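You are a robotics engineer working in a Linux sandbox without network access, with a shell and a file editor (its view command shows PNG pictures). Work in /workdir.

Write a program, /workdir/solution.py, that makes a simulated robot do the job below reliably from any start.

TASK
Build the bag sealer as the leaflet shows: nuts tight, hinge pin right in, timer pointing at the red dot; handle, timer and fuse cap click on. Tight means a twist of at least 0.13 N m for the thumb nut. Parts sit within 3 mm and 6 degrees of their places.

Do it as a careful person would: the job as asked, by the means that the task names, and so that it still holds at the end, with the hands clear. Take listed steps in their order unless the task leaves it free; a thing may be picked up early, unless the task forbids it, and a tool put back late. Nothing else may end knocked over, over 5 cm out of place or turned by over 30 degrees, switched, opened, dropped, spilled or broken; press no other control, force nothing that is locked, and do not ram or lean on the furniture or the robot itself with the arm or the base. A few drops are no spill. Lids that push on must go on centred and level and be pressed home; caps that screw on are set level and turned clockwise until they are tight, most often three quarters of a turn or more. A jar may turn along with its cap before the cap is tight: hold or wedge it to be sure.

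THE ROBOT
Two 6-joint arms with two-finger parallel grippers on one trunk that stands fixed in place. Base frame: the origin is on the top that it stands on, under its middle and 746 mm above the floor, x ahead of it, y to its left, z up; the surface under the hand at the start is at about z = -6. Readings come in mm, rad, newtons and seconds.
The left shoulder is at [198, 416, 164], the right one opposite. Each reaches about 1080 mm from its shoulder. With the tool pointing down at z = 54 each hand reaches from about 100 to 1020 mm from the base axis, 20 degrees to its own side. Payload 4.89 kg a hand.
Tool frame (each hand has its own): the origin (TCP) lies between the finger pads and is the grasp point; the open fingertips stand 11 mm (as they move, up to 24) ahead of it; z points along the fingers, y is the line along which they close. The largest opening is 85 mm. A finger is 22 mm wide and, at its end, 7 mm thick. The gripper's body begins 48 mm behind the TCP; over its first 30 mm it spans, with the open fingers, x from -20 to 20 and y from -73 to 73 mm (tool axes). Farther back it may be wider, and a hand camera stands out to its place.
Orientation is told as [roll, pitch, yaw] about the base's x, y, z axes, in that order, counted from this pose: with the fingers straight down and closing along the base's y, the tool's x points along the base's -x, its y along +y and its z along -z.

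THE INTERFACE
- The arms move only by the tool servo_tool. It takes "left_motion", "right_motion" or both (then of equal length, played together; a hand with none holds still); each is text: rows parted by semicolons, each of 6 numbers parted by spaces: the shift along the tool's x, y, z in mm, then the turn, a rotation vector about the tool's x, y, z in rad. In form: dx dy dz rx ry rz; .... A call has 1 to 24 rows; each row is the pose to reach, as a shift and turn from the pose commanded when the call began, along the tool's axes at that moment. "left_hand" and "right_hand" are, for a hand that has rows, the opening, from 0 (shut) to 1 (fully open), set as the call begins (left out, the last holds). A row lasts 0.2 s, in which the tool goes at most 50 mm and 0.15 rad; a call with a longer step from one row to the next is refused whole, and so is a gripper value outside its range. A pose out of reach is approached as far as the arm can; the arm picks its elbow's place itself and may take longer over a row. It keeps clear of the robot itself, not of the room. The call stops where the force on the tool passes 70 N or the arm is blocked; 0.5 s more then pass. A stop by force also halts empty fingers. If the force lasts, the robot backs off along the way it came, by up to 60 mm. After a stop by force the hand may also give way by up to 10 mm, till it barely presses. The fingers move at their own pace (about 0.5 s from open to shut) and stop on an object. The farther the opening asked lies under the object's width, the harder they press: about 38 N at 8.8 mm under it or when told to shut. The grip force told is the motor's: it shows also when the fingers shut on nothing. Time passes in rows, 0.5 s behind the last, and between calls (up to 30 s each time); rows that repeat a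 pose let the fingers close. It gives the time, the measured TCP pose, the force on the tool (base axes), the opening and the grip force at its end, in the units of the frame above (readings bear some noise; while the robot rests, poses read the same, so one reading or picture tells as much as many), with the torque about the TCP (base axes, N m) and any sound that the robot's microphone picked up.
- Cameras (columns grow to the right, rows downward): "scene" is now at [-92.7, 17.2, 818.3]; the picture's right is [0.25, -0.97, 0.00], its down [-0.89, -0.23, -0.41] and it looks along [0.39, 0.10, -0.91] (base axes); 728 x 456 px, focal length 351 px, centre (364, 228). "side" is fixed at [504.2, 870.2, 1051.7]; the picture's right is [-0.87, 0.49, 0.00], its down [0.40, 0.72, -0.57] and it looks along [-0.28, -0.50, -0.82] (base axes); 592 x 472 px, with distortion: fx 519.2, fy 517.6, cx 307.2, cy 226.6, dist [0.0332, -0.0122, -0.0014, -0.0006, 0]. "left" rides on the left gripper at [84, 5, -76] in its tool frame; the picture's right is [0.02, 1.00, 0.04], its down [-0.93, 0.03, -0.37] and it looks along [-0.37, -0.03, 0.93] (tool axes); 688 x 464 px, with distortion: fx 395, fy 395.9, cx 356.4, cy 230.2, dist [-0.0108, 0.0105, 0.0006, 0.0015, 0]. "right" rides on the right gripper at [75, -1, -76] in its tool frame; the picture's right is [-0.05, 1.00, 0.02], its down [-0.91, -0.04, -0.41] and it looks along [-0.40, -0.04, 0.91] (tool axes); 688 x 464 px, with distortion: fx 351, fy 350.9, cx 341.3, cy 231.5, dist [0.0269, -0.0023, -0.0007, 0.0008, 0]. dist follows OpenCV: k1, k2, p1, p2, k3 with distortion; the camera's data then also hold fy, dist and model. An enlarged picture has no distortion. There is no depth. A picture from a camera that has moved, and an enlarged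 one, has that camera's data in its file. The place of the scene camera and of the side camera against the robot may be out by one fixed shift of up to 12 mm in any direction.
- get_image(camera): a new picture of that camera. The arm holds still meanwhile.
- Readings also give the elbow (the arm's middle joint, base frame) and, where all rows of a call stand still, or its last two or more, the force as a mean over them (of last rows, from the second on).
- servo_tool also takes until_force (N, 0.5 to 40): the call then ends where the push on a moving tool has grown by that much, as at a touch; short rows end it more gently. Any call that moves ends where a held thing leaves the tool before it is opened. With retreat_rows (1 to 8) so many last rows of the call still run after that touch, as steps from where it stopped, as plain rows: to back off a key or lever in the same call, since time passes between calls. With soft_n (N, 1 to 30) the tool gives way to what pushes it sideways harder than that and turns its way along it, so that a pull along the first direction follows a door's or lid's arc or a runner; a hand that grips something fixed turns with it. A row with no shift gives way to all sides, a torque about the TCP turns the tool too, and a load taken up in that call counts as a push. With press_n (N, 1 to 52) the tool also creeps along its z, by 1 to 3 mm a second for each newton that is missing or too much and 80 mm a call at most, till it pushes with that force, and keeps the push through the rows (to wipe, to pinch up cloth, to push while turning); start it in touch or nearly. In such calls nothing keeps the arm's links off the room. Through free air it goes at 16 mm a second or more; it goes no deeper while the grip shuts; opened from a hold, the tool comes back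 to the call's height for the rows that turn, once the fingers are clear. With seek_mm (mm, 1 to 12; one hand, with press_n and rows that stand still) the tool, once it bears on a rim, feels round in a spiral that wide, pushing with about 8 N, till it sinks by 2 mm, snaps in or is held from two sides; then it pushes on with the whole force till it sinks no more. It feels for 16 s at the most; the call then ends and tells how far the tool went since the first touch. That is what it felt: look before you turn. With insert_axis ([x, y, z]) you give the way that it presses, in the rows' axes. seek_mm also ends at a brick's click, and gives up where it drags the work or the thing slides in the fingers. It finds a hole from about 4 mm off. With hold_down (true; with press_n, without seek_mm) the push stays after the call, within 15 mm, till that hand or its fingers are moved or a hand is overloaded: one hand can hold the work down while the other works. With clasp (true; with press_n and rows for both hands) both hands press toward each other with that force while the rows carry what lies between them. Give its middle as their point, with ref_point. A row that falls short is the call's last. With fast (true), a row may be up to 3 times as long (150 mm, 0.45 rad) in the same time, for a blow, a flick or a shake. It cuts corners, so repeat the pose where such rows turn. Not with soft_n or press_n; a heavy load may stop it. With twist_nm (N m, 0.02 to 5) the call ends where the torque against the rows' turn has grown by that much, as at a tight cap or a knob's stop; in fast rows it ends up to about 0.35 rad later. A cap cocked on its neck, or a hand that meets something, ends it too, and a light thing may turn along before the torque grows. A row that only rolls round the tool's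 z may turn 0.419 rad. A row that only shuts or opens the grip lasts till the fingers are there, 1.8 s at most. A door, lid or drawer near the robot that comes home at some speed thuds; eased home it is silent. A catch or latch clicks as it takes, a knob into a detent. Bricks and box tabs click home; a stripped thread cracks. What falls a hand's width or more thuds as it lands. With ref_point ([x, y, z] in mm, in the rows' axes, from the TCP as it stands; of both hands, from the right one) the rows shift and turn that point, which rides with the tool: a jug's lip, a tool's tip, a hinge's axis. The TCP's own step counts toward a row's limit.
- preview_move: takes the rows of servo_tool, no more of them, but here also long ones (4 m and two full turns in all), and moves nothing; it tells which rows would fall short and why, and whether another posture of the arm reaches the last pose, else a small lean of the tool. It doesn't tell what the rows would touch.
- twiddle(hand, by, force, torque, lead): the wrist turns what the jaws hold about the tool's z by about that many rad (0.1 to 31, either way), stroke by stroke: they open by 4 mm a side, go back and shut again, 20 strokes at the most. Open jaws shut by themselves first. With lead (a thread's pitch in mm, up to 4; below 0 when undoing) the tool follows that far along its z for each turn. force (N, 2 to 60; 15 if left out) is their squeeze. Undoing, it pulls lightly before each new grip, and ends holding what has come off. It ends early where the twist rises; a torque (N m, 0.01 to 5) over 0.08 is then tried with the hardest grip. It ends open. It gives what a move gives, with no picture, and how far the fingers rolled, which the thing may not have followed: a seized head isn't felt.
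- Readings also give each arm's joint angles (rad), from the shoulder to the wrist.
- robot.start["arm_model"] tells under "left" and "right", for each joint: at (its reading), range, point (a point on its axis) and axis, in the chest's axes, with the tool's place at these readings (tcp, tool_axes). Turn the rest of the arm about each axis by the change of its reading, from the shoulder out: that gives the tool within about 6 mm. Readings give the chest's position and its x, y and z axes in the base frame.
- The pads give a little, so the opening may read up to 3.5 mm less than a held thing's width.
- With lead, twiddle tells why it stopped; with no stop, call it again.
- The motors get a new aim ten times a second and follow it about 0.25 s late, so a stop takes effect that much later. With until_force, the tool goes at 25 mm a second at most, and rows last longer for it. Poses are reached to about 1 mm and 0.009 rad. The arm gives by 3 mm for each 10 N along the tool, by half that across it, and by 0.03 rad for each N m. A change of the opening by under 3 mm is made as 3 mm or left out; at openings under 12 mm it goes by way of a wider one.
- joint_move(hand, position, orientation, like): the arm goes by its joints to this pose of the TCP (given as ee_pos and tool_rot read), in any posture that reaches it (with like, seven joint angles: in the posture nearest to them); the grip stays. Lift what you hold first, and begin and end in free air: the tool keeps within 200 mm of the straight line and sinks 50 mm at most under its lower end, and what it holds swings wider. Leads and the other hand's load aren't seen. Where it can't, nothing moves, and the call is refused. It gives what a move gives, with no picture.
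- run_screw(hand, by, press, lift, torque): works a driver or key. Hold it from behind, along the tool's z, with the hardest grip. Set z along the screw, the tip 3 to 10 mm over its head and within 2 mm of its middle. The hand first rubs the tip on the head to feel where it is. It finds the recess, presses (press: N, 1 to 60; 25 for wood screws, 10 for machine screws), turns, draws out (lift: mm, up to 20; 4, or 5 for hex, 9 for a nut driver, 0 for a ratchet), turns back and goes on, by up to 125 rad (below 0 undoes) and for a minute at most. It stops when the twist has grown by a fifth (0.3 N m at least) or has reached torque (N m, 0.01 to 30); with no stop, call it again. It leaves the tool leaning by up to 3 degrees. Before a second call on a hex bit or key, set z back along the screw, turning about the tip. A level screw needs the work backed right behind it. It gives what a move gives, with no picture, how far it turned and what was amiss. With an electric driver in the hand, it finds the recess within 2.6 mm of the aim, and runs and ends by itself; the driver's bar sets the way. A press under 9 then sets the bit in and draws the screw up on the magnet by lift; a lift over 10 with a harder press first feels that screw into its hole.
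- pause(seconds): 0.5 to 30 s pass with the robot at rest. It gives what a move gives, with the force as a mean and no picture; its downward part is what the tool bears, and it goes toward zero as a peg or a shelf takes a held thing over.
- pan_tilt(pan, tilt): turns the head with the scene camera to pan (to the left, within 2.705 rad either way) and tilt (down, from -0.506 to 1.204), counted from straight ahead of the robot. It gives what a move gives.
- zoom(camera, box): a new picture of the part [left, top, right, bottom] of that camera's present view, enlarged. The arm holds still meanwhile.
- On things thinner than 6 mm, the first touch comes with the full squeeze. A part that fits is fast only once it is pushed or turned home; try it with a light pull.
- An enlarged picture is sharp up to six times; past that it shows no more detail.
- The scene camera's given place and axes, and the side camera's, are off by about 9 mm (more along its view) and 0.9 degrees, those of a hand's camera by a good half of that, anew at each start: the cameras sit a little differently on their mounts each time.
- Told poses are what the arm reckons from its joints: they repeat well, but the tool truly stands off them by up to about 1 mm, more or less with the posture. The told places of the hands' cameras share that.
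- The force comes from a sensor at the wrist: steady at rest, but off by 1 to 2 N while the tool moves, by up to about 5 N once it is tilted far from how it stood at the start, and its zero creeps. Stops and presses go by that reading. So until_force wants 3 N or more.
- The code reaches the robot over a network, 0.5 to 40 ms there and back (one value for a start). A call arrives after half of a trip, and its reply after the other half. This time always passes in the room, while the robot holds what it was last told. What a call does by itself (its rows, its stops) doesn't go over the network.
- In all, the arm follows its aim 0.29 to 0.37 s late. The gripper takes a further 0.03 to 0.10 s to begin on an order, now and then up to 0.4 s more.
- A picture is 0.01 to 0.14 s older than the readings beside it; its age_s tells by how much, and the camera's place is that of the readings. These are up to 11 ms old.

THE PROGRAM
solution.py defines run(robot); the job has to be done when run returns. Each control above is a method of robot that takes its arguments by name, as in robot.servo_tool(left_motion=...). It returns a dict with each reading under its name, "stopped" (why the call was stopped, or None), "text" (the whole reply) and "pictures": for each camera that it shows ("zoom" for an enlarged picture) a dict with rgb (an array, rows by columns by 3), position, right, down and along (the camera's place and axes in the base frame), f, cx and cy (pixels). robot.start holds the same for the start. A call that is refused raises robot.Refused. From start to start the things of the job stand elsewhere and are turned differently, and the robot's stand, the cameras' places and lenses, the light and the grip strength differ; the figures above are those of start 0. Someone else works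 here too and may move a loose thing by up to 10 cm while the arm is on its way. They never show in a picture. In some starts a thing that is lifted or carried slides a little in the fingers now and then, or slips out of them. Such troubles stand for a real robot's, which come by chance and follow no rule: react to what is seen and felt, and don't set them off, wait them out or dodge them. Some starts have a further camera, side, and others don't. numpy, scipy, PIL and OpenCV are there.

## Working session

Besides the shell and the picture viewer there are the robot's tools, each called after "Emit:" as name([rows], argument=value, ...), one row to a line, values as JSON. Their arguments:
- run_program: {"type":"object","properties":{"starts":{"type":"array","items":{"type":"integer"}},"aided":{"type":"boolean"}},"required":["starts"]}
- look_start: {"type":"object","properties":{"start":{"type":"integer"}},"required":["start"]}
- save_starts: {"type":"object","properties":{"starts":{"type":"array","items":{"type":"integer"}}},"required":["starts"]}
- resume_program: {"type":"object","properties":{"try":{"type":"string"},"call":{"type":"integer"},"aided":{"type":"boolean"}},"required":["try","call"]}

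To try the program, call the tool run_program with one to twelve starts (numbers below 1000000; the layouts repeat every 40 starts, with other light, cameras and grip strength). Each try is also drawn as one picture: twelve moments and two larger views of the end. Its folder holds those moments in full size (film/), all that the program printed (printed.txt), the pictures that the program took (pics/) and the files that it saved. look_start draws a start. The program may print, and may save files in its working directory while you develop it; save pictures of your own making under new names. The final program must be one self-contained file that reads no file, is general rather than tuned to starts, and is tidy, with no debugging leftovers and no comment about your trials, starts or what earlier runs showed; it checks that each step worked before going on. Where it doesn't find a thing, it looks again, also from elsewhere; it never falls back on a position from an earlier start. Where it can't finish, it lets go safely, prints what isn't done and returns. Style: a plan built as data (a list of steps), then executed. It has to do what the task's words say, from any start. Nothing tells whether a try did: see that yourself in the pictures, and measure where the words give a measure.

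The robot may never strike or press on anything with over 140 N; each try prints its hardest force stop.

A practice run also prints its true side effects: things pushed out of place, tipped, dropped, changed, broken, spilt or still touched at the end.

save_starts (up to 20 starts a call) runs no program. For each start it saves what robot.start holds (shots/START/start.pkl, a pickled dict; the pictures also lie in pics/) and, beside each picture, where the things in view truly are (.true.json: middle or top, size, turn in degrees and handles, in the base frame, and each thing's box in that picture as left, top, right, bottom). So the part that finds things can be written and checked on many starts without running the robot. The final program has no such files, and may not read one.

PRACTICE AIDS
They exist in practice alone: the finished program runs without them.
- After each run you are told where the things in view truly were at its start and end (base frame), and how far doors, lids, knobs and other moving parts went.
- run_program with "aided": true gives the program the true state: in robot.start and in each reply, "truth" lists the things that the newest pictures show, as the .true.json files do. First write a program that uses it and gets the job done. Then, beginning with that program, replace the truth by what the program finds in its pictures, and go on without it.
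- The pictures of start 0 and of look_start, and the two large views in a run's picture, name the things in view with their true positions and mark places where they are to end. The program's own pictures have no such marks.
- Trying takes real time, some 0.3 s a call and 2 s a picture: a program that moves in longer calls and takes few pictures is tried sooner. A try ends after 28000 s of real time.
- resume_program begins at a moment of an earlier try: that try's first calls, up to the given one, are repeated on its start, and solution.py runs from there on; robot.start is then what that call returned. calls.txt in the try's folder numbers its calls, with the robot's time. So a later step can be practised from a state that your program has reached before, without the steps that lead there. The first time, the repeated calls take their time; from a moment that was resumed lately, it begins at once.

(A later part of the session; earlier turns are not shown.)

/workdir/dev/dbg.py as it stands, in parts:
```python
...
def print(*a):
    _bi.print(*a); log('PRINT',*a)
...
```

```bash
cd /workdir && cat src/j_grasp.py src/k_fit.py dev/x_phys2.py
```

```text
# ---------------------------------------------------------------- choosing a grasp

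MOST_LEAN = 1.15


def lean(pose):
    return angle_between(pose[:3, 2], -EZ)


def opened(width, extra):
    return int(round(max(width + extra, 13)))


def load_of(kind, hold):
    balls = kind.shape.balls()
    return np.c_[apply(hold, balls[:, :3]), balls[:, 3]]


def posture_cost(rig, hand, poses, load=None):
    """How awkward it is for the arm to go through these poses; the first is the one that it works in."""
    ease = rig.ease(hand, poses, load) if lean(poses[0]) < MOST_LEAN else -1
    if ease < 4:
        return np.inf
    joints = joints_for(hand, poses[0])
    strain = 8 * max(0.9 - joints[2], joints[2] - 2.4, 0) + 60 * max(joints[0] - 0.95, 0) + 0.4 * joints[5] ** 2
    return 5 * lean(poses[0]) + 0.2 * max(35 - ease, 0) + strain


def crowding_cost(clear):
    return np.inf if clear < -1.5 else max(4 - clear, 0) + 12 * max(1 - clear, 0)


def seating(bench, step, hand, hold, width, limit=np.inf):
    """The best way to bring the part to its seat in this hold: (cost, twin, how far short of it to let go)."""
    kind, seat = bench.kinds[step.name], bench.seat(step)
    things = [(bench.shape, bench.body)] + [(p.kind.shape, bench.pose(p)) for p in bench.parts if p.carrier == "body"]
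    fingers = np.vstack([hand_points(round(width)), hand_points(opened(width, 6))])
    best = (limit, None, None)
    for twin in kind.twins:
        goal, short = seat @ twin @ inverse(hold), 0.0
        while lean(goal) < MOST_LEAN and short < step.entry * bench.scale - 1.5 and 5 * lean(goal) + 0.4 * short < best[0]:
            clear = clearance(apply(shift(*short * seat[:3, 2]) @ goal, fingers), things, 2)
            if clear >= 1:
                hover = raised(shift(*(step.entry + step.margin) * seat[:3, 2]) @ goal, 45)
                cost = posture_cost(bench.rig, hand, [goal, hover], load_of(kind, hold)) + 0.4 * short + 2 - clear
                best = min(best, (cost, twin, short), key=lambda way: way[0])
                break
            short += 1.3 - clear
    return best


def takings(bench, part):
    """The ways to close the fingers on a loose part, cheapest first: (cost, grasp, the part in the tool's frame)."""
    pose, kind = bench.pose(part), part.kind
    floor = apply(pose, kind.shape.corners)[:, 2].min()
    floor -= 0.2 if kind.round or floor < bench.height + 12.5 else 5
    spins = [turn(np.arctan2(pose[2, 1], pose[2, 0]) * EZ) @ spin for spin in SPINS] if kind.round else [np.eye(4)]
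    ways = []
    for grasp, spin in itertools.product(kind.grasps, spins):
        goal = pose @ spin @ grasp.pose
        if goal[2, 2] < -np.cos(MOST_LEAN) and abs(goal[2, 1]) < 0.3 and (
                apply(goal, hand_points(round(grasp.width)))[:, 2].min() > floor + 1):
            tried = sum(norm(offset(goal, other) * (1, 1, 1, 25, 25, 25)) < 13 for other in part.shunned)
            ways.append((grasp.cost + 5 * lean(goal) + 12 * tried, grasp, inverse(spin @ grasp.pose)))
    return sorted(ways, key=lambda way: way[0])


@dataclass
class Choice:
    cost: float
    hand: str = None
    hold: np.ndarray = None     # the part in the tool's frame
    width: float = 0.0
    opening: int = 0


def finger_room(goal, width, things):
    """The cost of getting the fingers round a part among these things, and the opening to come with."""
    options = []
    for opening, cost in ((opened(width, 9), 0), (opened(width, 5), 2)):
        points = np.vstack([hand_points(round(width)), hand_points(opening), hand_points(opening) - 18 * EZ])
        options.append((cost + crowding_cost(clearance(apply(goal, points), things)), opening))
    return min(options)


def choose(bench, part, onward):
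    """The best hand and grasp for a loose part; onward(hand, grasp, hold, limit) is the cost of what is to follow."""
    best, things = Choice(np.inf), bench.things(but=part)
    for (cost, grasp, hold), hand in itertools.product(takings(bench, part), HANDS):
        if cost > best.cost - 2:
            break
        goal = bench.pose(part) @ inverse(hold)
        cost += onward(hand, grasp, hold, best.cost - cost)
        if cost < best.cost - 0.5:
            cost += posture_cost(bench.rig, hand, [goal, goal @ shift(z=-55), raised(goal, 90)]) - 5 * lean(goal)
        if cost < best.cost - 0.5:
            crowding, opening = finger_room(goal, grasp.width, things)
            best = min(best, Choice(cost + crowding, hand, hold, grasp.width, opening), key=lambda choice: choice.cost)
    return best


# ---------------------------------------------------------------- taking a part

def pick(bench, part, choice):
    """Look at the part closely from two sides, take it and lift it."""
    rig, hand, kind, pose = bench.rig, choice.hand, part.kind, bench.pose(part)
    goal, middle = pose @ inverse(choice.hold), apply(pose, part.kind.shape.middle)
    near = goal @ shift(z=-55)
    asides = [turned_about(goal @ shift(-15, 0, -back), middle, angle * goal[:3, axis])
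              for axis, angle in ((0, 0.5), (0, -0.5), (1, 0.4), (1, -0.4), (0, 0.25), (0, -0.25)) for back in (100, 60)]
    aside = next((aside for aside in asides if rig.ease(hand, [aside, near]) > 10 and rig.route(hand, aside)[0] >= 0), near)
    rig.travel(hand, aside, 60, then=[near, goal])
    views = close_ups(bench, hand, kind, pose, 10)
    rig.move(hand, near, settle=1)
    views += close_ups(bench, hand, kind, pose, 8)
    fit = fit_part(kind, pose, views, bench.things(but=part))
    log("pick fit", fit.score, fit.count, offset(pose, fit.pose) * (1, 1, 1, 57, 57, 57), "z", fit.pose[2, 3] - bench.height)  # DEV
    if fit.score < 0.4:
        bench.forget(part)
        raise Trouble(f"the {kind.name} is no longer where it was seen")
    bench.put(part, with_pointer(kind, fit.pose, views))
    if norm(offset(pose, bench.pose(part)) * (1, 1, 1, 25, 25, 25)) > 5:
        raise Trouble(f"the {kind.name} lies otherwise than it seemed")
    goal = bench.pose(part) @ inverse(choice.hold)
    over = tip_depth(choice.width) - apply(choice.hold, kind.shape.corners)[:, 2].min() + 3
    rig.move(hand, goal @ shift(z=-over), choice.opening)
    rig.land(hand, goal @ shift(z=-over), apply(goal, (0, 0, 20)), (0.4, 0.4, 0.35, 0.004, 0.004, 0.004))
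    if rig.push(hand, over * goal[:3, 2], 4.5, 4.0) > 1.0:
        part.shunned += [goal, goal @ turn(PI * EZ)]
        rig.move(hand, near)
        raise Trouble(f"the fingers met something beside the {kind.name}")
    gap = rig.grip(hand, choice.width - kind.squeeze, 3)
    bench.put(part, bench.pose(part), hand)
    if not -4.5 < gap - choice.width < 2.0:
        part.shunned += [goal, goal @ turn(PI * EZ)]
        let_go(bench, part)
        raise Trouble(f"the fingers closed to {gap:.1f} mm on the {kind.name}, not to {choice.width:.1f}")
    rig.move(hand, raised(rig.aims[hand], 36), stride=9)
    check_hold(bench, part)


def check_hold(bench, part):
    if bench.rig.gap(part.carrier) < min(grasp.width for grasp in part.kind.grasps) - 4.5:
        bench.forget(part)
        raise Trouble(f"the {part.kind.name} has slipped out of the fingers")


def let_go(bench, part, carrier="table", back=35):
    """Open the fingers a little and draw them off the part."""
    rig, hand = bench.rig, part.carrier
    bench.put(part, bench.pose(part), carrier)
    rig.grip(hand, opened(rig.gap(hand), 7), 3)
    rig.move(hand, rig.aims[hand] @ shift(z=-back), stride=12)
# ---------------------------------------------------------------- watching the work with both cameras

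def watch(bench, hand, kind, pose, poses):
    """Put the other hand's camera where it sees the part at this pose from another side than the working hand's."""
    rig, watcher = bench.rig, OTHER[hand]
    needed, foci = rig.sweep(hand, [rig.pose(hand), *poses]), apply(pose, kind.foci)
    points = (foci[:, None] + circle(3 * EZ, EZ, 9, 6)[0]).reshape(-1, 3)
    blinds, bulk = [(finger_shape(rig.gap(hand), 0), poses[0]), (bench.shape, bench.body)], rig.bulk(hand, joints_for(hand, poses[0]))
    centre, own_eye = foci.mean(0), place_of(poses[0] @ rig.mount(hand))
    options = []
    for view in [rig.pose(watcher)] + [rig.aimed(watcher, centre, distance, yaw, pitch) for distance in (230, 300, 400)
                                       for yaw in np.arange(16) * PI / 8 for pitch in (-0.3, -0.55)]:
        joints, eye = joints_for(watcher, view), place_of(view @ rig.mount(watcher))
        if joints is not None:
            seen = rig.frames(watcher, view, points) & in_sight(eye, points, blinds + [(finger_shape(FULL_GAP, 4), view)], bulk)
            spread = norm(np.cross(unit(eye - centre), unit(own_eye - centre)))
            effort = np.abs(joints - rig.joints(watcher)).max()
            options.append((seen.mean() * min(spread, 0.85) - norm(eye - centre) / 1500 - 0.04 * effort - 0.05 * (effort > 0.02), view))
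    for _, view in sorted(options, key=lambda option: -option[0]):
        if rig.ease(watcher, [view]) > 12 and ball_gap(rig.balls(watcher, joints_for(watcher, view)), needed) > 32:
            clear, way, _ = rig.route(watcher, view, rig.balls(hand))
            if clear >= 0:
                rig.follow(watcher, way, FULL_GAP, settle=1)
                return
    rig.make_way(watcher, needed)


def both_views(bench, hand, part):
    """Close-ups of a part on or over the body by both cameras, which the body itself brings into agreement."""
    rig, views = bench.rig, []
    bench.body[2, 3] = bench.height
    for eye, slack in ((OTHER[hand], (3, 3, 1, 0.002, 0.002, 0.02)), (hand, (0.6, 0.6, 0.25, 0, 0, 0.0007))):
        if not rig.frames(eye, rig.pose(eye), apply(bench.pose(part), [part.kind.shape.middle])).all():
            continue
        own = close_ups(bench, eye, part.kind, bench.pose(part), 12) + [rig.look(eye, bench.on_body(LANDMARKS), 30)]
        fit = fit_edges(bench.shape, bench.body, own, slack, (3, 1.5, 0.8, 0.5, 0.35), 1.0, bench.things()[1:])
        log("  body", eye, fit.score, fit.count, offset(bench.body, fit.pose) * (1, 1, 1, 57, 57, 57))  # DEV
        if eye == hand:
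            bench.body = fit.pose
        else:
            moved, play = offset(bench.body, fit.pose) * (1, 1, 0, 0, 0, 1), np.array([0.8, 0.8, 0, 0, 0, 0.0025])
            bench.body = nudged(bench.body, moved - np.clip(moved, -play, play))
        for view in own:
            view.pose = bench.body @ inverse(fit.pose) @ view.pose
        views += own
    return views


def measure(bench, hand, part, guesses=()):
    """See where the part is, in the fingers or on the body: as expected, or as one of the guesses has it."""
    kind, views = part.kind, both_views(bench, hand, part)
    pose, blinds = bench.pose(part), bench.things(but=part)
    fit = best_fit([fit_part(kind, start, views, blinds) for start in (pose, *guesses)])
    axes = bench.rig.pose(hand)[:3, :3]  # DEV
    log("  part", fit.score, fit.count, np.r_[offset(pose, fit.pose)[:3] @ axes, 57 * offset(pose, fit.pose)[3:] @ axes], fit.sag)  # DEV
    part.sag = fit.sag
    bench.put(part, with_pointer(kind, fit.pose, views))


def misfit(bench, part, step):
    """How the part stands off its seat: sideways at most, how high at each of its foci, and by what angle."""
    local = inverse(bench.seat(step)) @ bench.pose(part)
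    twin = max(part.kind.twins, key=lambda twin: np.trace(inverse(twin) @ local))
    shifts = apply(local, part.kind.foci - part.sag * EZ) - apply(twin, part.kind.foci)
    angles = turn_of(local @ inverse(twin))
    log("  misfit", shifts.ravel(), np.degrees(angles))  # DEV
    return norm(shifts[:, :2]).max(), shifts[:, 2], norm(angles[:2] if part.kind.twins is SPINS else angles)


def inspect(bench, hand, part, step):
    """Look how a part that has been let go sits; it may have sunk toward its seat."""
    seat, pose = bench.seat(step), bench.pose(part)
    high = (apply(pose, part.kind.shape.middle) - apply(seat, part.kind.shape.middle)) @ seat[:3, 2]
    measure(bench, hand, part, [shift(*-sunk * seat[:3, 2]) @ pose for sunk in np.arange(high, 2, -4)])
    return misfit(bench, part, step)


# ---------------------------------------------------------------- setting a part in

FINE, FINE_ROUND = (0.22, 0.22, 0.6, 0.003, 0.003, 0.0018), (0.25, 0.25, 0.35, 0.006, 0.006, 0.006)


def set_in(bench, part, step):
    """Carry the held part to its seat, line it up by sight and lower it till it bears or the fingers must let go."""
    rig, hand = bench.rig, part.carrier
    _, twin, short = seating(bench, step, hand, part.local, rig.gap(hand))
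    if twin is None:
        raise Trouble(f"the {step.name} cannot be brought to its seat in this grip")

    def seated(height):
        return bench.seat(step) @ shift(z=height) @ twin

    def tool(height):
        return seated(height) @ inverse(part.local)

    hover = step.entry * bench.scale + step.margin
    rig.travel(hand, raised(tool(hover), 22), then=[tool(0)], settle=0)
    watch(bench, hand, part.kind, seated(hover), [tool(hover), tool(0), raised(tool(0), 70)])
    measure(bench, hand, part)
    hover += max(part.sag, 0)
    rig.move(hand, tool(hover), stride=12, settle=1)
    measure(bench, hand, part)
    rig.land(hand, tool(hover), place_of(seated(hover)), FINE_ROUND if part.kind.round else FINE)
    left = rig.push(hand, (short - hover) * bench.seat(step)[:3, 2], 5, 2.0)
    log("SET IN", step.name, "short", short, "left", left)  # DEV
    return short, left


def press(bench, hand, point, force, but=None):
    """Press straight down on the point with shut fingers; tells the height at which they bear."""
    rig = bench.rig
    things = bench.things(but)
    poses = [tool_pose(point + tip_depth(0) * EZ, yaw_of(rig.pose(hand)) + PI + yaw) for yaw in np.arange(12) * PI / 6]
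    pose = min(poses, key=lambda pose: posture_cost(rig, hand, [pose]) + 3 * norm(offset(rig.pose(hand), pose)[3:])
               + crowding_cost(clearance(apply(raised(pose, 1), hand_points(0)), things)))
    rig.travel(hand, raised(pose, 20), settle=0)
    rig.move(hand, raised(pose, 6), 0, stride=4)
    rig.push(hand, -30 * EZ, min(force, 8), 3.0)
    if force > 8:
        rig.send(hand, [rig.aims[hand]] * 8, press_n=force)
    height = rig.pose(hand)[2, 3] - tip_depth(0)
    log("PRESS", force, (height - bench.height) / bench.scale, rig.force(hand))  # DEV
    rig.move(hand, raised(pose, 20))
    return height
@dataclass
class Step:
    name: str
    seat: np.ndarray
    entry: float
    margin: float = 4.0
PLAN=[Step("insulating bar",shift(-24,20,51),7,7),Step("heating strip",shift(-24,20,63),7),Step("non-stick cover",shift(-24,20,58),17,5),
 Step("clamp strip",shift(-24,-5,59),16),Step("clamp strip",shift(-24,45,59),16),*[Step("thumb nut",shift(x,y,65),10) for x,y in STUDS],
 Step("ceramic fuse",shift(-127,-44,47),28),Step("timer knob",level((-24,-39,59),PI),11.2),Step("fuse cap",shift(-127,-44,60),20),
 Step("pressure arm",shift(-4.3,20,66),27),Step("hinge pin",frame((125,41.5,87),EZ,-EY),38),Step("arm handle",shift(-115,20,98),12)]
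def run(robot):
    rig=Rig(robot); G={}
    try: go(rig,robot,G)
    finally: _dump(truth=robot.start['truth'],**G)
def stub(bench,T):
    rig=bench.rig
    for t in T.values():
        n=t['name']
        if n not in bench.kinds: continue
        k=bench.kinds[n]; H={'timer knob':18,'fuse cap':24}.get(n)
        P=level(t['centre'],np.radians(t['yaw']))@shift(z=-(H*bench.scale/2 if H else k.shape.middle[2]))
        if n=='hinge pin': P=frame(t['centre'],EZ,-heading(yaw_of(rig.table)))@shift(z=-26*bench.scale)
        p=Part(k,P); bench.put(p,P); p.odd=n!='hinge pin' and t['tilt']>5
def go(rig,robot,G):
    TAG[0]='cal'; bench=set_up(rig); G.update(body=bench.body,scale=bench.scale,table=rig.table,leaflet=rig.leaflet)
    T={}; TAG[0]='survey'; V=[]
    for x,y in SURVEY:
        try: h=look_down(bench,apply(rig.table,(x,y,0)))
        except Trouble as e: print('survey',e); h=None
        if h:
            V.append(rig.look(h))
            for t in rig.truth: T[(t['name'],tuple(np.round(np.array(t['centre'])/1)))]=t
    G['all']=list(T.values())
    U={}
    for t in T.values():
        if not any(u['name']==t['name'] and norm(np.array(u['centre'])-t['centre'])<5 for u in U.values()): U[len(U)]=t
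    stub(bench,U); log('parts',len(bench.parts))
    for p in bench.parts:
        if p.kind.name in('pressure arm','hinge pin'):
            P=p.local; m=apply(P,p.kind.shape.middle)
            f=best_fit([fit_part(p.kind,turned_about(P,m,a*EZ),V,()) for a in ((0,PI) if p.kind.name[0]=='p' else np.arange(18)*PI/9)]); bench.put(p,f.pose); log(p.kind.name,f.score)
    for step in [PLAN[0],PLAN[2]]+PLAN[9:]:
        TAG[0]=step.name; log('=======',step.name)
        try: one(bench,step)
        except Trouble as e:
            print(step.name,e)
            for h in HANDS:
                if bench.held(h): return
    log(rig.sounds)
def one(bench,step):
        rig=bench.rig
        for attempt in range(3):
            try:
                part=next((p for p in bench.parts if p.kind.name==step.name and p.carrier=='table' and not p.odd),None)
                if part is None: return
                cache={}
                def onward(hand,grasp,hold,limit):
                    key=(hand,grasp,None if len(part.kind.twins)>4 else hold.tobytes())
                    if key not in cache: cache[key]=seating(bench,step,hand,hold,grasp.width,limit)[0]
                    return cache[key]
                t0=_time.process_time(); c=choose(bench,part,onward); log('choice',c.cost,c.hand,c.width,c.opening,None if c.hold is None else apply(inverse(c.hold),(0,0,tip_depth(c.width))),'cpu',_time.process_time()-t0)
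                if c.hand is None: return
                pick(bench,part,c); break
            except Trouble as e: log('TROUBLE',e)
        else: return
        h=c.hand; short,left=set_in(bench,part,step); n=step.name; axis=bench.seat(step)[:3,2]; misfit(bench,part,step)
        if n in('timer knob','fuse cap','arm handle'):
            for F in (12,24,36,50):
                k=len(rig.sounds); rig.send(h,[rig.aims[h]]*6,press_n=F); log('PRESSED',F,misfit(bench,part,step)[1],rig.sounds[k:])
                if len(rig.sounds)>k: break
            rig.send(h,[rig.aims[h]]*2)
        if n=='hinge pin':
            for F in (10,20,30,40):
                rig.push(h,-(misfit(bench,part,step)[1][0]-short+F*.15)*axis,F); log('PUSHED',F,misfit(bench,part,step)[1],rig.sounds[-1:]); measure(bench,h,part)
                if misfit(bench,part,step)[1][0]<short+1: break
            rig.push(h,-(short+5)*axis,25); log('PUSHED END',misfit(bench,part,step)[1])
        if n=='pressure arm':
            rig.push(h,3*bench.body[:3,0],4,1.2); log('SLID'); misfit(bench,part,step)
        let_go(bench,part,'body'); m=inspect(bench,h,part,step)[1]
        if n=='ceramic fuse':
            for F in (15,30,48):
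                z=press(bench,h,apply(bench.pose(part),part.kind.foci[0]*2),F,part); bench.put(part,raised(bench.seat(step),z-apply(bench.seat(step),part.kind.foci[0]*2)[2]))
            inspect(bench,h,part,step)
        if n in('timer knob','fuse cap','arm handle'):
            press(bench,h,apply(bench.pose(part),part.kind.foci[0]*2+EZ),48,part); inspect(bench,h,part,step)
        if n in('non-stick cover','clamp strip','heating strip','insulating bar'):
            for f,d in zip(apply(bench.pose(part),part.kind.foci*(0.75 if n[0]=='c' else 1,1,2)-part.sag*EZ),m):
                if d>1.5: press(bench,h,f,8,part)
            if m.max()>1.5: inspect(bench,h,part,step)
```

```bash
cd /workdir && cat dev/env.py dev/dbg.py dev/mk.sh dev/lg.sh dev/pm.py dev/sv.py dev/t27.py dev/fake.py dev/x_survey.py; ls runs
```

```text
import glob,json,pickle,os,sys,time
for _f in sorted(glob.glob('/workdir/src/[a-z]_*.py')):
    exec(compile(open(_f).read(),_f,'exec'))
sys.path.insert(0,'/workdir/dev')
from mont import mont
from truth import truth
np.set_printoptions(precision=2,suppress=True,linewidth=170)
def loadpic(f):
    d=json.load(open(f[:-4]+'.json')); d['rgb']=cv2.imread(f)[...,::-1].copy()
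    for k in ('position','right','down','along'): d[k]=np.array(d[k])
    return d
def draw(view,items,k=1.0,spacing=1.0,r=10):
    im=cv2.resize(view.rgb[...,::-1],None,fx=k,fy=k,interpolation=cv2.INTER_CUBIC)
    for n,(shape,pose) in enumerate(items):
        loc,_=shape.edges(apply(inverse(pose),view.eye),spacing)
        P=apply(pose,loc); P=P[view.sees(P,items)]
        for u,v in (view.project(P)+0.5)*k-0.5: cv2.circle(im,(int(u*16),int(v*16)),r,[(0,255,0),(255,0,255),(0,255,255)][n%3],-1,cv2.LINE_AA,4)
    return im
def loadrun(d):
    d=glob.glob('/workdir/runs/'+d)[0]
    m=pickle.load(open(d+'/meta.pkl','rb'))
    fs=sorted([f for f in glob.glob(d+'/pics/*.png') if not os.path.basename(f).startswith('000_')],key=lambda f:int(os.path.basename(f).split('_')[0]))
    if len(fs)!=len(m['meta']): print('MISMATCH',len(fs),len(m['meta']))
    m['lenses']={h:Lens(loadpic(d+f'/pics/000_{h}.png')) for h in ('left','right','scene') if os.path.exists(d+f'/pics/000_{h}.png')}
    for x,f in zip(m['meta'],fs):
        x['file']=f; h=x['cam']
        if h in HANDS:
            r=x['now'][h+'_tool_rot']; x['tool']=x.get('base',np.eye(4))@tool_pose(x['now'][h+'_ee_pos'],r[2],r[1],r[0]); x['gap']=x['now'][h+'_finger_gap']
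            if x.get('error') is not None and h in m['lenses']: m['lenses'][h].error=x['error']; m['lenses'][h].base=x.get('base',np.eye(4))
    m['dir']=d
    return m
def viewof(m,x,blind=True):
    if isinstance(x,int): x=m['meta'][x]
    v=View(loadpic(x['file']),m['lenses'][x['cam']],[(finger_shape(x['gap'],0.8),x['tool'])] if blind and 'tool' in x else [])
    v.meta=x
    return v
def loadcal(s):
    m=loadrun(f'006_start{s}'); cal=pickle.load(open(f'/workdir/dev/cal{s}.pkl','rb'))
    for h in HANDS: m['lenses'][h].error=cal[h][0]
    m['scale']=np.mean([cal[h][2] for h in HANDS]); m['z']=np.mean([cal[h][1][2,3] for h in HANDS]); m['body']=cal['left'][1]
    return m
def loadstart(s): return pickle.load(open(f'/workdir/shots/{s}/start.pkl','rb'))

# ---- DEV ONLY
import pickle as _pickle, time as _time, builtins as _bi
_META=[]; _RIG=[None]; TAG=['']; _N=[0]; _LOG=open('log.txt','w'); _T0=_time.time()
np.set_printoptions(precision=2,suppress=True,linewidth=170)
def log(*a):
    _bi.print(*[(round(float(x),3) if isinstance(x,(float,np.floating)) else x) for x in a],file=_LOG); _LOG.flush()
def print(*a):
    _bi.print(*a); log('PRINT',*a)
_call0=Rig.call
def _call(self,control,**a):
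    _RIG[0]=self
    try: r=_call0(self,control,**a)
    except Exception as e:
        log('   REFUSED',control,str(e)[:200]); raise
    _N[0]+=1
    if r.get('truth'): self.truth=r['truth']
    if control in('get_image','zoom'):
        h=a['camera']
        _META.append(dict(tag=TAG[0],cam=h,call=_N[0],now={k:v for k,v in self.now.items() if k not in('pictures','text','arm_model','truth')},truth=r.get('truth'),error=self.lenses[h].error.copy() if h in self.lenses else None,base=getattr(self.lenses.get(h),'base',np.eye(4)).copy()))
        log(f"   pic {len(_META)-1} {h} {a.get('box','')}")
    else:
        hs=[h for h in HANDS if h+'_motion' in a or a.get('hand')==h]
        extra=[l for l in r['text'].split('\n') if not l.startswith(('left_','right_','time_s','chest','head','stops so far')) and 'joints allow' not in l]
        log(f"   #{_N[0]} t={r.get('time_s')} {control[:5]}",*[f"{k.split('_')[-1] if 'hand' in k else k}={round(v*(85 if k.endswith('_hand') else 1),2) if isinstance(v,float) else v}" for k,v in a.items() if 'motion' not in k],*[f"{h[0]} n={a.get(h+'_motion','').count(';')+1} p={r[h+'_ee_pos']} r={r[h+'_tool_rot']} F={r[h+'_contact_force']} T={r[h+'_ft_torque']} gap={r[h+'_finger_gap']}/{r[h+'_grip_force']}".replace(', ',',') for h in hs],' | '.join(extra))
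    return r
Rig.call=_call
def _dump(**k):
    log('real time',_time.time()-_T0,'cpu',_time.process_time())
    _pickle.dump(dict(meta=_META,**k),open('meta.pkl','wb'))
#!/bin/bash
# usage: mk.sh tailfile   (dev build)
cd /workdir; (for f in src/[a-y]_*.py; do cat $f; echo; echo; done; cat dev/dbg.py; for f in "$@"; do cat dev/$f; done) > solution.py; python3 -m py_compile solution.py
#!/bin/bash
# usage: lg.sh rundir from-regex to-regex  -> compact log
awk -v a="$2" -v b="$3" '$0~a{p=1;print;next} p&&b!=""&&$0~b{p=0} p' /workdir/runs/$1/log.txt | grep -v "^   pic " | sed -E 's/stopped in row ([0-9]+) \((left|right) hand\): the force on the tool changed by as much as was asked; the commanded pose now lies on the row.s line, as far along as the tool got/STOP\1/; s/ T=\[[^]]*\]//; s/servo //; s/^ +//' | cut -c1-${W:-260}
# usage: pm.py cols scale run:idx,idx run:idx ...
import sys,glob,os
from mont import mont
fs=[]
for a in sys.argv[3:]:
    r,ids=a.split(':'); d=glob.glob('/workdir/runs/'+r)[0]
    L=sorted([f for f in glob.glob(d+'/pics/*.png') if not os.path.basename(f).startswith('000_')],key=lambda f:int(os.path.basename(f).split('_')[0]))
    fs+=[L[int(i)] for i in ids.split(',')]
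mont(fs,'/tmp/m.png',int(sys.argv[1]),float(sys.argv[2]))
exec(open('/workdir/dev/env.py').read()); exec(open('/workdir/dev/fake.py').read())
log=lambda *a:None
RUNS=['010_start24','010_start7']+[f'011_start{s}' for s in (3,5,6,7,11,14,17,28)]+sorted(os.path.basename(d) for d in glob.glob('/workdir/runs/012_*'))
def survey(run,tag='survey'):
    m=loadrun(run); s=int(run.split('start')[1]); r=Fake(s%40); rig=Rig.__new__(Rig); rig.robot=r; rig.now=r.now; rig.lenses=m['lenses']; rig.table=m['table']; rig.leaflet=m['leaflet']; rig.mounts={}; rig.dice=np.random.default_rng(0)
    for x in m['meta']:
        if x['cam'] in HANDS and x['cam'] not in rig.mounts: rig.mounts[x['cam']]=inverse(inverse(x['base'])@x['tool'])@told_pose(loadpic(x['file']))
    bench=Bench(rig,m['body'],m['scale']); V=[]
    for x in m['meta']:
        if x['tag']==tag and x['cam'] in HANDS:
            rig.now=x['now']; h=x['cam']
            V.append(View(loadpic(x['file']),rig.lenses[h],[(finger_shape(rig.gap(k),0.8),rig.pose(k)) for k in HANDS],np.vstack([rig.bulk(OTHER[h]),rig.balls(h)[:TRUNK_BALLS]]))); V[-1].meta=x
    return m,bench,V
def true_pose(bench,t):
    n=t['name']; k=bench.kinds[n]; H={'timer knob':18,'fuse cap':24}.get(n)
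    return level(t['centre'],np.radians(t['yaw']))@shift(z=-(H*bench.scale/2 if H else k.shape.middle[2]))
exec(open('sv.py').read())
def rests(kind,hint):
    R=[np.eye(4),turn(PI*EX)]+([turn(a*EZ)@turn(PI/2*EY) for a in np.arange(12)*PI/6] if kind.round else [turn(PI/2*EX),turn(-PI/2*EX)])
    if kind.name=='pressure arm': R+=[turn(PI*EZ)@r for r in R]
    out=[]
    for r in R:
        P=r@shift(*-kind.shape.middle); out.append(hint@shift(z=-apply(P,kind.shape.corners)[:,2].min())@P)
    return out
for run in RUNS[int(sys.argv[1])::int(sys.argv[2])]:
    m,bench,V=survey(run); out=[]; tt=0
    for n in LOOKS:
        t0=time.time(); ch=Chart(bench,V)
        A=list({round(t['centre'][0]/5)*1000+round(t['centre'][1]/5):t for t in m['all'] if t['name']==n or (n,t['name'])==('clamp strip','insulating bar')}.values())
        T=[np.array(t['centre']) for t in A]
        H=list(itertools.islice(ch.hints(n),12)); good=[]; bad=[0]; tt+=time.time()-t0
        for c in T: good.append(max([s for s,p in H if norm(p[:2,3]-c[:2])<10],default=0))
        bad+=[s for s,p in H if not any(norm(p[:2,3]-c[:2])<max(24,SHAPES[n].radius*1.1) for c in T)]
        out.append(f"{min(good,default=0)*100:3.0f}/{max(bad)*100:2.0f}"+('*' if min(good,default=0)<=max(bad) else ' '))
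        if n==os.environ.get('SHOW'):
            ims=[]
            for sc,p in H[:12]:
                c=place_of(p)+LOOKS[n][0][0]*EZ; v=min(V,key=lambda v:norm((v.eye-c)[:2])+1000*(not v.sees(c[None])[0]))
                im=cv2.resize(cv2.getRectSubPix(v.rgb[...,::-1].copy(),(60,60),tuple(map(float,np.clip(v.project(c),0,v.size-1)))),None,fx=2,fy=2); cv2.putText(im,f'{sc:.2f}',(2,12),0,.45,(0,255,0)); ims.append(im)
            mont(ims,f'/tmp/h_{run}.png',12,1)
        for t in A:
            if t['name']!=n: continue
            k=bench.kinds[n]; P=true_pose(bench,t)
            if t['tilt']>45:
                c=np.array(t['centre']); h=min(H,key=lambda h:norm(h[1][:2,3]-c[:2]))[1]
                P=best_fit([fit_edges(k.shape,shift(*c-apply(r,k.shape.middle))@r,V,(2,2,2,.1,.1,.1),(3,1.5),3) for r in rests(k,h)]).pose
            bench.put(Part(k,P),P)
    print(run[9:].rjust(3),*out,round(tt,1))
# kinematic stand-in for the robot (no pictures, no contacts)
class Fake:
    class Refused(Exception): pass
    def __init__(s,n): s.start=loadstart(n); s.now=dict(s.start); s.t=0
    def P(s,h): r=s.now[h+'_tool_rot']; return tool_pose(s.now[h+'_ee_pos'],r[2],r[1],r[0])
    def servo_tool(s,**a):
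        s.now=dict(s.now,stopped=None,text='')
        for h in HANDS:
            if h+'_motion' in a:
                rows=np.array([r.split() for r in a[h+'_motion'].split(';')],float); s.t+=0.2*len(rows)+0.5
                assert len(rows)<=24
                last=np.eye(4)
                for r in rows:
                    Q=shift(*r[:3])@turn(r[3:]); d=inverse(last)@Q; last=Q
                    assert norm(place_of(d))<=50 and norm(turn_of(d))<=0.1501,(r,)
                Q=s.P(h)@last; s.now[h+'_ee_pos']=place_of(Q); s.now[h+'_tool_rot']=Rotation.from_matrix((Q@DOWN)[:3,:3]).as_euler('xyz')
                q=joints_for(h,Q); assert q is not None; s.now[h+'_joint angles']=np.insert(q,2,0)
                if h+'_hand' in a: s.now[h+'_finger_gap']=max(85*a[h+'_hand'],getattr(s,'width',0)-1.5)
        return s.now
    def zoom(s,camera,box): return dict(s.now,pictures={'zoom':s.start['pictures'][camera]})
    def get_image(s,camera): return dict(s.now,pictures={camera:s.start['pictures'][camera]})
_tr=Rig.travel
def _travel(self,hand,goal,*a,**k):
    c=self.route(hand,goal)
    if c[0]<0: print('\n   ROUTE',hand,round(c[0],1),place_of(self.pose(hand)),self.joints(hand),place_of(goal),joints_for(hand,goal),round(self.ease(hand,[goal])))
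    return _tr(self,hand,goal,*a,**k)
Rig.travel=_travel
def run(robot):
    rig=Rig(robot); G={}
    try:
        TAG[0]='cal'; bench=set_up(rig); G.update(body=bench.body,scale=bench.scale,table=rig.table,leaflet=rig.leaflet)
        U=[]; TAG[0]='survey'
        for x,y in SURVEY:
            try: h=look_down(bench,apply(rig.table,(x,y,0)))
            except Trouble as e: print('survey',e); h=None
            if h:
                rig.look(h)
                for t in rig.truth:
                    if not any(u['name']==t['name'] and norm(np.array(u['centre'])-t['centre'])<5 for u in U): U.append(t)
        G['all']=U
    finally: _dump(truth=robot.start['truth'],**G)
003_start0
004_start8
006_start1
006_start18
006_start6
006_start9
007_start20
007_start24
008_start20
009_start20
009_start24
010_start24
010_start3
010_start7
011_start11
011_start14
011_start17
011_start28
011_start3
011_start5
011_start6
011_start7
012_start120
012_start121
012_start122
012_start128
012_start130
012_start132
012_start133
012_start138
012_start139
012_start145
012_start148
012_start159
```

View /workdir/start0/pics/000_scene.png

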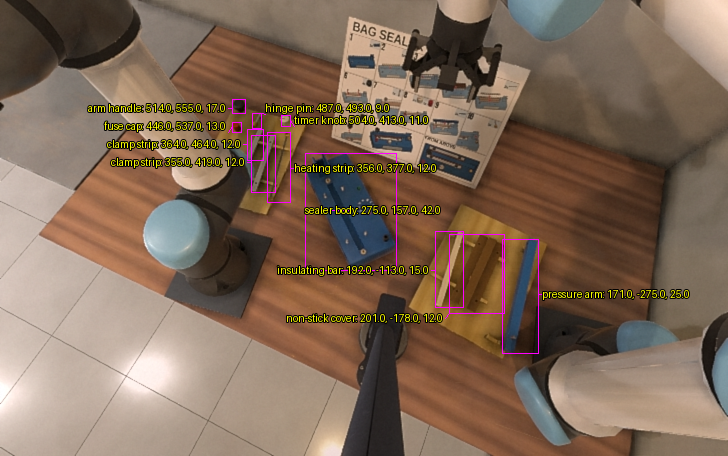

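```bash
cd /workdir && ls runs/011_start11 runs/011_start11/film | head -40; cat dev/truth.py; python3 - <<'E'
import pickle
m=pickle.load(open('/workdir/runs/012_start145/meta.pkl','rb'))
for t in m['all']: print({k:v for k,v in t.items() if k not in('box',)})
E
```

```text
runs/011_start11:
calls.txt
film
film.png
log.txt
meta.pkl
pics
printed.txt
solution.py

runs/011_start11/film:
00_0s.png
01_27s.png
02_47s.png
03_76s.png
04_103s.png
05_126s.png
06_162s.png
07_195s.png
08_255s.png
09_322s.png
10_377s.png
11_461s.png
import json,glob,pickle,numpy as np
def truth(s):
    T={}
    for f in glob.glob(f'/workdir/shots/{s}/pics/*.true.json'):
        for t in json.load(open(f))['things']:
            T[(t['name'],tuple(t['centre']) if 'centre' in t else 0)]=t
    return list(T.values())
if __name__=='__main__':
    from collections import defaultdict
    D=defaultdict(list)
    for s in range(40):
        for t in truth(s): D[t['name']].append((s,t))
    for n,l in D.items():
        c=np.array([t['centre'] for s,t in l]); z=np.array([t['size'] for s,t in l]); 
        print(n,len(l),'c',c.min(0),c.max(0),'size',z.min(0),z.max(0),'tilt',sorted(set(t['tilt'] for s,t in l)), set(k for s,t in l for k in t)-{'name','centre','size','yaw','tilt','foot_top_z','box'})
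    for s,t in D['sealer body']:
        d=pickle.load(open(f'shots/{s}/start.pkl','rb'))
        print(s,t['centre'],t['size'],t['yaw'],t['foot_top_z'],d['left_ee_pos'],d['right_ee_pos'],[round(d['pictures'][k]['f']) for k in ('scene','left','right')],d['pictures']['left']['rgb'].shape[:2], d['chest position'])
{'name': 'sealer body', 'centre': [331.0, 154.0, 39.0], 'size': [280.0, 116.0, 96.0], 'yaw': 174.0, 'tilt': 0, 'foot_top_z': [-9.0, 87.0]}
{'name': 'insulating bar', 'centre': [194.0, -55.0, 13.0], 'size': [187.0, 13.0, 11.0], 'yaw': 174.0, 'tilt': 0, 'foot_top_z': [7.0, 18.0]}
{'name': 'heating strip', 'centre': [395.0, 300.0, 9.0], 'size': [218.0, 13.0, 5.0], 'yaw': -3.0, 'tilt': 0, 'foot_top_z': [7.0, 12.0]}
{'name': 'non-stick cover', 'centre': [213.0, -141.0, 9.0], 'size': [183.0, 62.0, 8.0], 'yaw': 3.0, 'tilt': 0, 'foot_top_z': [5.0, 13.0]}
{'name': 'clamp strip', 'centre': [404.0, 382.0, 10.0], 'size': [177.0, 13.0, 6.0], 'yaw': -8.0, 'tilt': 0, 'foot_top_z': [7.0, 13.0]}
{'name': 'clamp strip', 'centre': [398.0, 343.0, 10.0], 'size': [177.0, 13.0, 6.0], 'yaw': 178.0, 'tilt': 0, 'foot_top_z': [7.0, 13.0]}
{'name': 'ceramic fuse', 'centre': [410.0, 450.0, 14.0], 'size': [6.0, 6.0, 30.0], 'yaw': 158.0, 'tilt': 0, 'foot_top_z': [0.0, 29.0]}
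{'name': 'pressure arm', 'centre': [235.0, -250.0, 20.0], 'size': [262.0, 19.0, 41.0], 'yaw': 111.0, 'tilt': 2, 'foot_top_z': [-5.0, 46.0]}
{'name': 'hinge pin', 'centre': [529.0, 404.0, 6.0], 'size': [13.0, 13.0, 49.0], 'yaw': -96.0, 'tilt': 90, 'foot_top_z': [0.0, 13.0]}
{'name': 'thumb nut', 'centre': [284.0, 351.0, 5.0], 'size': [17.0, 17.0, 11.0], 'yaw': -166.0, 'tilt': 0, 'foot_top_z': [0.0, 11.0]}
{'name': 'thumb nut', 'centre': [304.0, 463.0, 5.0], 'size': [17.0, 17.0, 11.0], 'yaw': 143.0, 'tilt': 0, 'foot_top_z': [0.0, 11.0]}
{'name': 'thumb nut', 'centre': [363.0, 436.0, 5.0], 'size': [17.0, 17.0, 11.0], 'yaw': -89.0, 'tilt': 0, 'foot_top_z': [0.0, 11.0]}
{'name': 'thumb nut', 'centre': [366.0, 540.0, -3.0], 'size': [17.0, 17.0, 11.0], 'yaw': 16.0, 'tilt': 0, 'foot_top_z': [-9.0, 2.0]}
{'name': 'fuse cap', 'centre': [512.0, 351.0, 11.0], 'size': [20.0, 20.0, 22.0], 'yaw': 170.0, 'tilt': 0, 'foot_top_z': [0.0, 22.0]}
{'name': 'timer knob', 'centre': [475.0, 407.0, 8.0], 'size': [24.0, 24.0, 17.0], 'yaw': 156.0, 'tilt': 0, 'foot_top_z': [0.0, 16.0]}
{'name': 'arm handle', 'centre': [510.0, 484.0, 14.0], 'size': [34.0, 34.0, 30.0], 'yaw': 93.0, 'tilt': 0, 'foot_top_z': [0.0, 29.0]}
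```

```bash
cd /workdir && grep -h "SET IN" runs/01[01]_*/log.txt | sort | awk '{$1="";$2="";print}' | tr '\n' ';' ; echo; W=200 dev/lg.sh 011_start11 "======= ceramic" "======= pressure" | grep -v "body \|n=[0-9][0-9] " | sed -E 's/ r=\[[^]]*\]//' | head -90
```

```text
  arm handle short 0.0 left 0.061;  arm handle short 0.0 left 1.003;  arm handle short 0.0 left 1.08;  ceramic fuse short 10.369 left 15.237;  ceramic fuse short 10.561 left 13.367;  ceramic fuse short 8.978 left 15.964;  ceramic fuse short 9.782 left 16.862;  ceramic fuse short 9.784 left 13.71 [-0.52 0.24 23.5 ] [ 0.24 -0.02 -0.15];  ceramic fuse short 9.844 left 13.443;  clamp strip short 7.713 left 1.012 [0.2 0.26 8.27 0.2 0.25 8.18] [ 0. 0.04 -0.01];  clamp strip short 7.846 left 0.279 [-0.05 -0.07 7.95 -0.05 -0.06 7.98] [-0.03 -0.01 0. ];  fuse cap short 0.0 left 14.133;  fuse cap short 0.0 left 14.646;  fuse cap short 0.0 left 17.101;  heating strip short 3.109 left 0.065 [-0.32 -0.11 3.14 -0.32 -0.32 2.93] [-0.14 0.06 -0.06];  hinge pin short 0.539 left -0.401;  hinge pin short 1.842 left 0.015;  hinge pin short 1.99 left 0.38;  hinge pin short 7.03 left 0.466;  insulating bar short 4.479 left 0.531;  insulating bar short 4.584 left -0.157;  insulating bar short 4.586 left -0.529;  insulating bar short 4.931 left 0.391;  insulating bar short 4.959 left -0.485 [ 0.06 -0.32 5.19 0.06 -0. 4.71] [0.01 0.17 0.11];  insulating bar short 5.206 left -0.195;  non-stick cover short 0.0 left 0.194;  non-stick cover short 0.0 left 1.139;  non-stick cover short 0.0 left 1.164 [0.31 0.05 0.92 0.31 0.05 1.03] [-0.06 -0.04 0. ];  non-stick cover short 0.0 left 1.189;  non-stick cover short 0.0 left 1.345;  non-stick cover short 1.42 left 1.469;  pressure arm short 0.0 left 0.431;  pressure arm short 0.0 left 0.655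;  thumb nut short 0.0 left 4.791 [ 0.03 -0.51 4.8 ] [0.07 0.15 0.2 ];  thumb nut short 0.0 left 5.191 [-0.08 -0.27 4.85] [ 0.13 -0.04 -0.14];  thumb nut short 0.326 left 5.465 [-0.06 0.01 5.22] [-0.02 0.22 0.12];  thumb nut short 0.996 left 4.395 [-0.09 -0.32 5.07] [-0.27 -0.24 0.26];  timer knob short 0.0 left 1.222;  timer knob short 0.0 left 1.535;  timer knob short 0.0 left 1.817;
======= ceramic fuse
choice 7.521 left 5.673 15 [ 0.  0. 18.] cpu 6.673
#191 t=218.4 l n=5 p=[374.8,406.7,103.4] F=[0.3,0.1,0.2] gap=60.0/0.0 
pick fit 0.854 220 [ 0.4   0.52 -0.64 -0.   -0.   -0.  ] z 7.999
#193 t=220.1 hand=15.0 l n=1 p=[374.8,407.1,63.4] F=[0.1,0.0,0.7] gap=14.5/0.0 
#194 t=221.1 l n=2 p=[375.9,407.1,63.5] F=[-0.2,0.2,0.6] gap=14.5/0.1 
#195 t=222.6 until_force=4.5 l n=4 p=[376.1,407.0,49.1] F=[0.4,-0.3,0.0] gap=14.5/0.0 
#196 t=224.0 hand=0.0 l n=3 p=[376.1,407.0,49.2] F=[0.4,-0.6,0.1] gap=5.5/41.7 
#197 t=225.5 l n=4 p=[375.8,406.9,85.3] F=[0.2,-0.1,-0.6] gap=5.5/41.6 
part 0.847 124 [-0.1  -0.05 -0.74 -0.    0.11 -0.  ] 0.0
#205 t=238.2 l n=3 p=[506.0,-20.5,114.6] F=[0.0,0.0,-0.2] gap=5.5/42.1 
part 0.791 190 [-0.05  0.8   0.73 -0.   -0.   -0.01] 0.0
#210 t=239.7 l n=2 p=[506.0,-20.5,114.7] F=[0.0,0.0,-0.3] gap=5.5/42.0 
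#211 t=240.7 l n=2 p=[505.8,-20.8,115.5] F=[0.0,0.1,0.1] gap=5.5/42.4 
#212 t=241.8 l n=2 p=[505.1,-20.9,114.4] F=[0.3,-0.2,-0.5] gap=5.5/41.8 
#213 t=242.8 l n=2 p=[505.0,-20.9,114.3] F=[0.6,-0.4,0.1] gap=5.5/41.4 
#214 t=243.9 l n=2 p=[505.8,-21.0,115.3] F=[0.1,0.1,0.1] gap=5.5/41.7 
#215 t=245.0 l n=2 p=[505.7,-20.2,115.2] F=[1.0,0.1,0.3] gap=5.5/41.7 
#216 t=246.0 l n=2 p=[505.6,-20.8,115.2] F=[1.1,0.5,0.2] gap=5.5/42.3 
#217 t=247.1 l n=2 p=[505.6,-20.9,115.0] F=[0.3,-0.5,0.2] gap=5.5/41.7 
SET IN ceramic fuse short 8.978 left 15.964
misfit [ 0.04 -0.21 25.12] [-0.04  0.04  0.1 ]
#219 t=250.2 hand=13.0 l n=3 p=[505.7,-20.8,109.8] F=[0.6,-0.3,0.1] gap=12.8/0.1 
#220 t=251.5 l n=3 p=[505.8,-20.9,145.2] F=[0.3,-0.2,-0.5] gap=12.8/0.1 
part 0.874 392 [ 0.15 -0.67 -0.12 -0.    0.06 -0.  ] 0.0
misfit [-0.33  0.36 25.24] [-0.   0.   0.1]
#225 t=253.3 l n=1 p=[505.6,-20.8,140.7] F=[0.6,0.2,0.0] gap=12.8/0.0 
#226 t=254.8 hand=0.0 l n=4 p=[505.5,-20.7,127.1] F=[0.4,-0.3,0.6] gap=0.0/35.4 
PRESS 15 99.117 [-0.1  1.  15.1]
#229 t=259.6 l n=1 p=[504.7,-20.3,134.1] F=[0.3,-0.1,-0.6] gap=0.0/35.1 
#230 t=260.5 l n=1 p=[504.9,-20.4,134.0] F=[0.4,0.1,-0.7] gap=0.0/35.0 
#231 t=262.0 hand=0.0 l n=4 p=[505.3,-19.4,120.4] F=[0.9,-1.0,0.5] gap=0.0/35.9 
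PRESS 30 97.719 [-2.6  1.5 29. ]
#234 t=266.6 l n=1 p=[505.1,-19.7,121.0] F=[0.1,0.0,-0.2] gap=0.0/35.3 
PRINT ceramic fuse the left arm fell short of its way
======= timer knob
choice 1.578 left 23.996 33 [0.  0.  1.5] cpu 0.168
#237 t=272.2 l n=5 p=[513.4,358.6,87.6] F=[0.7,-0.8,0.4] gap=60.3/0.0 
pick fit 0.91 290 [ 0.04  0.59  0.16 -0.   -0.    0.  ] z 8.307
TROUBLE the timer knob lies otherwise than it seemed
choice 1.093 left 23.996 33 [0.  0.  1.5] cpu 0.078
#240 t=279.2 hand=60.0 l n=3 p=[457.3,372.8,118.6] F=[0.8,0.0,-0.5] gap=60.3/0.1 
#242 t=280.9 l n=5 p=[514.3,359.7,87.4] F=[0.6,0.2,0.2] gap=60.3/0.1 
pick fit 0.898 288 [-0.04 -0.05  0.04  0.   -0.    0.01] z 8.348
#244 t=282.5 hand=33.0 l n=1 p=[513.9,359.7,49.3] F=[0.0,-0.4,-0.1] gap=33.6/0.0 
#245 t=283.6 l n=2 p=[513.9,359.7,49.3] F=[-0.1,-0.1,0.2] gap=33.6/0.1 
#246 t=284.6 l n=2 p=[514.7,358.5,49.0] F=[-0.1,-0.6,0.0] gap=33.6/0.0 
#247 t=286.3 until_force=4.5 l n=5 p=[514.3,358.2,32.0] F=[0.3,-0.7,0.7] gap=33.6/0.1 
#248 t=287.7 hand=15.0 l n=3 p=[514.3,358.2,32.1] F=[0.3,-0.6,1.0] gap=23.5/36.0 
#249 t=289.2 l n=4 p=[514.0,358.6,68.4] F=[0.3,-0.7,-0.5] gap=23.5/36.2 
#251 t=296.7 hand=85.0 r n=7 p=[569.0,-34.1,224.9] F=[-0.1,-0.3,0.1] gap=85.3/0.0 
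part 0.763 322 [-0.78  0.29  0.02 -0.23 -0.23  0.  ] 0.0
#256 t=298.4 l n=3 p=[481.0,73.0,92.7] F=[0.5,-0.2,0.4] gap=23.5/36.0 
part 0.778 326 [ 0.38  0.02 -0.09  0.   -0.11 -0.02] 0.0
#261 t=299.9 l n=2 p=[481.1,73.1,92.6] F=[0.2,-0.3,0.4] gap=23.5/36.0 
#262 t=301.0 l n=2 p=[481.9,73.0,92.6] F=[0.4,-0.2,-0.2] gap=23.5/36.6 
#263 t=302.1 l n=2 p=[481.7,72.8,92.6] F=[0.5,-0.3,-0.2] gap=23.5/36.2 
#264 t=303.1 l n=2 p=[481.2,72.8,92.3] F=[0.5,-0.2,-0.2] gap=23.5/36.4 
#265 t=304.2 l n=2 p=[481.2,72.8,92.6] F=[0.5,-0.5,-0.3] gap=23.5/35.7 
#266 t=306.6 until_force=5 l n=8 p=[481.4,72.6,80.0] F=[0.5,-0.3,0.5] gap=23.5/36.2 STOP8
SET IN timer knob short 0.0 left 1.817
misfit [ 0.11 -0.04  1.57] [-0.05  0.02  0.03]
misfit [ 0.12 -0.    1.37] [ 0.05 -0.02  0.03]
PRESSED 12 [1.37] []
misfit [0.15 0.32 0.17] [0.15 0.06 0.03]
PRESSED 24 [0.17] []
misfit [-0.32 -0.14 -1.93] [-0.    0.    0.21]
PRESSED 36 [-1.93] []
misfit [-0.23  0.29 -2.03] [ 0.11 -0.05  0.21]
PRESSED 50 [-2.03] []
#271 t=314.3 l n=2 p=[481.6,73.0,76.4] F=[-16.4,7.3,50.9] gap=23.5/36.0 
#272 t=316.6 hand=30.0 l n=3 p=[481.6,72.9,76.5] F=[-0.2,-0.4,0.2] gap=29.6/0.0 heard: snap
#273 t=317.9 l n=3 p=[481.5,72.9,91.4] F=[0.3,-0.1,-0.4] gap=29.6/0.0 
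PRINT timer knob the left arm fell short of its way
======= fuse cap
choice 1.839 left 19.252 28 [0.  0.  4.5] cpu 0.134
#276 t=323.5 l n=5 p=[429.4,420.7,89.7] F=[0.9,0.1,0.3] gap=60.9/0.0 
pick fit 0.861 269 [0.07 0.47 0.37 0.   0.   0.  ] z 8.723
#278 t=324.4 hand=28.0 l n=1 p=[428.6,420.6,55.1] F=[0.9,-0.4,0.4] gap=27.5/0.1 
#279 t=325.5 l n=2 p=[428.5,420.5,54.8] F=[0.6,-0.1,0.4] gap=27.5/0.1 
#280 t=326.5 l n=2 p=[428.5,420.5,54.6] F=[0.1,-0.5,0.6] gap=27.5/0.0 
#281 t=327.6 l n=2 p=[428.5,420.5,55.4] F=[1.1,-0.5,0.2] gap=27.5/0.0 
#282 t=329.3 until_force=4.5 l n=5 p=[428.7,420.6,35.6] F=[0.9,-0.1,0.2] gap=27.5/0.0 
#283 t=330.7 hand=10.25 l n=3 p=[428.7,420.6,35.6] F=[0.7,0.3,0.3] gap=19.7/34.6 
#284 t=332.2 l n=4 p=[428.6,420.5,72.1] F=[0.6,-0.1,-0.6] gap=19.7/33.9 
#287 t=342.3 hand=85.0 r n=9 p=[544.0,-152.7,237.0] F=[1.2,-0.8,0.4] gap=85.3/0.1 
part 0.738 224 [-0.18  0.01  0.2   0.17  0.06 -0.  ] 0.0
#292 t=343.9 l n=3 p=[504.5,-19.9,105.8] F=[0.7,-0.1,0.0] gap=19.1/32.9 
part 0.853 239 [ 0.   -0.1  -0.28 -0.   -0.    0.  ] 0.0
#297 t=345.4 l n=2 p=[504.5,-20.0,105.9] F=[0.7,-0.3,0.1] gap=19.1/33.4 
```

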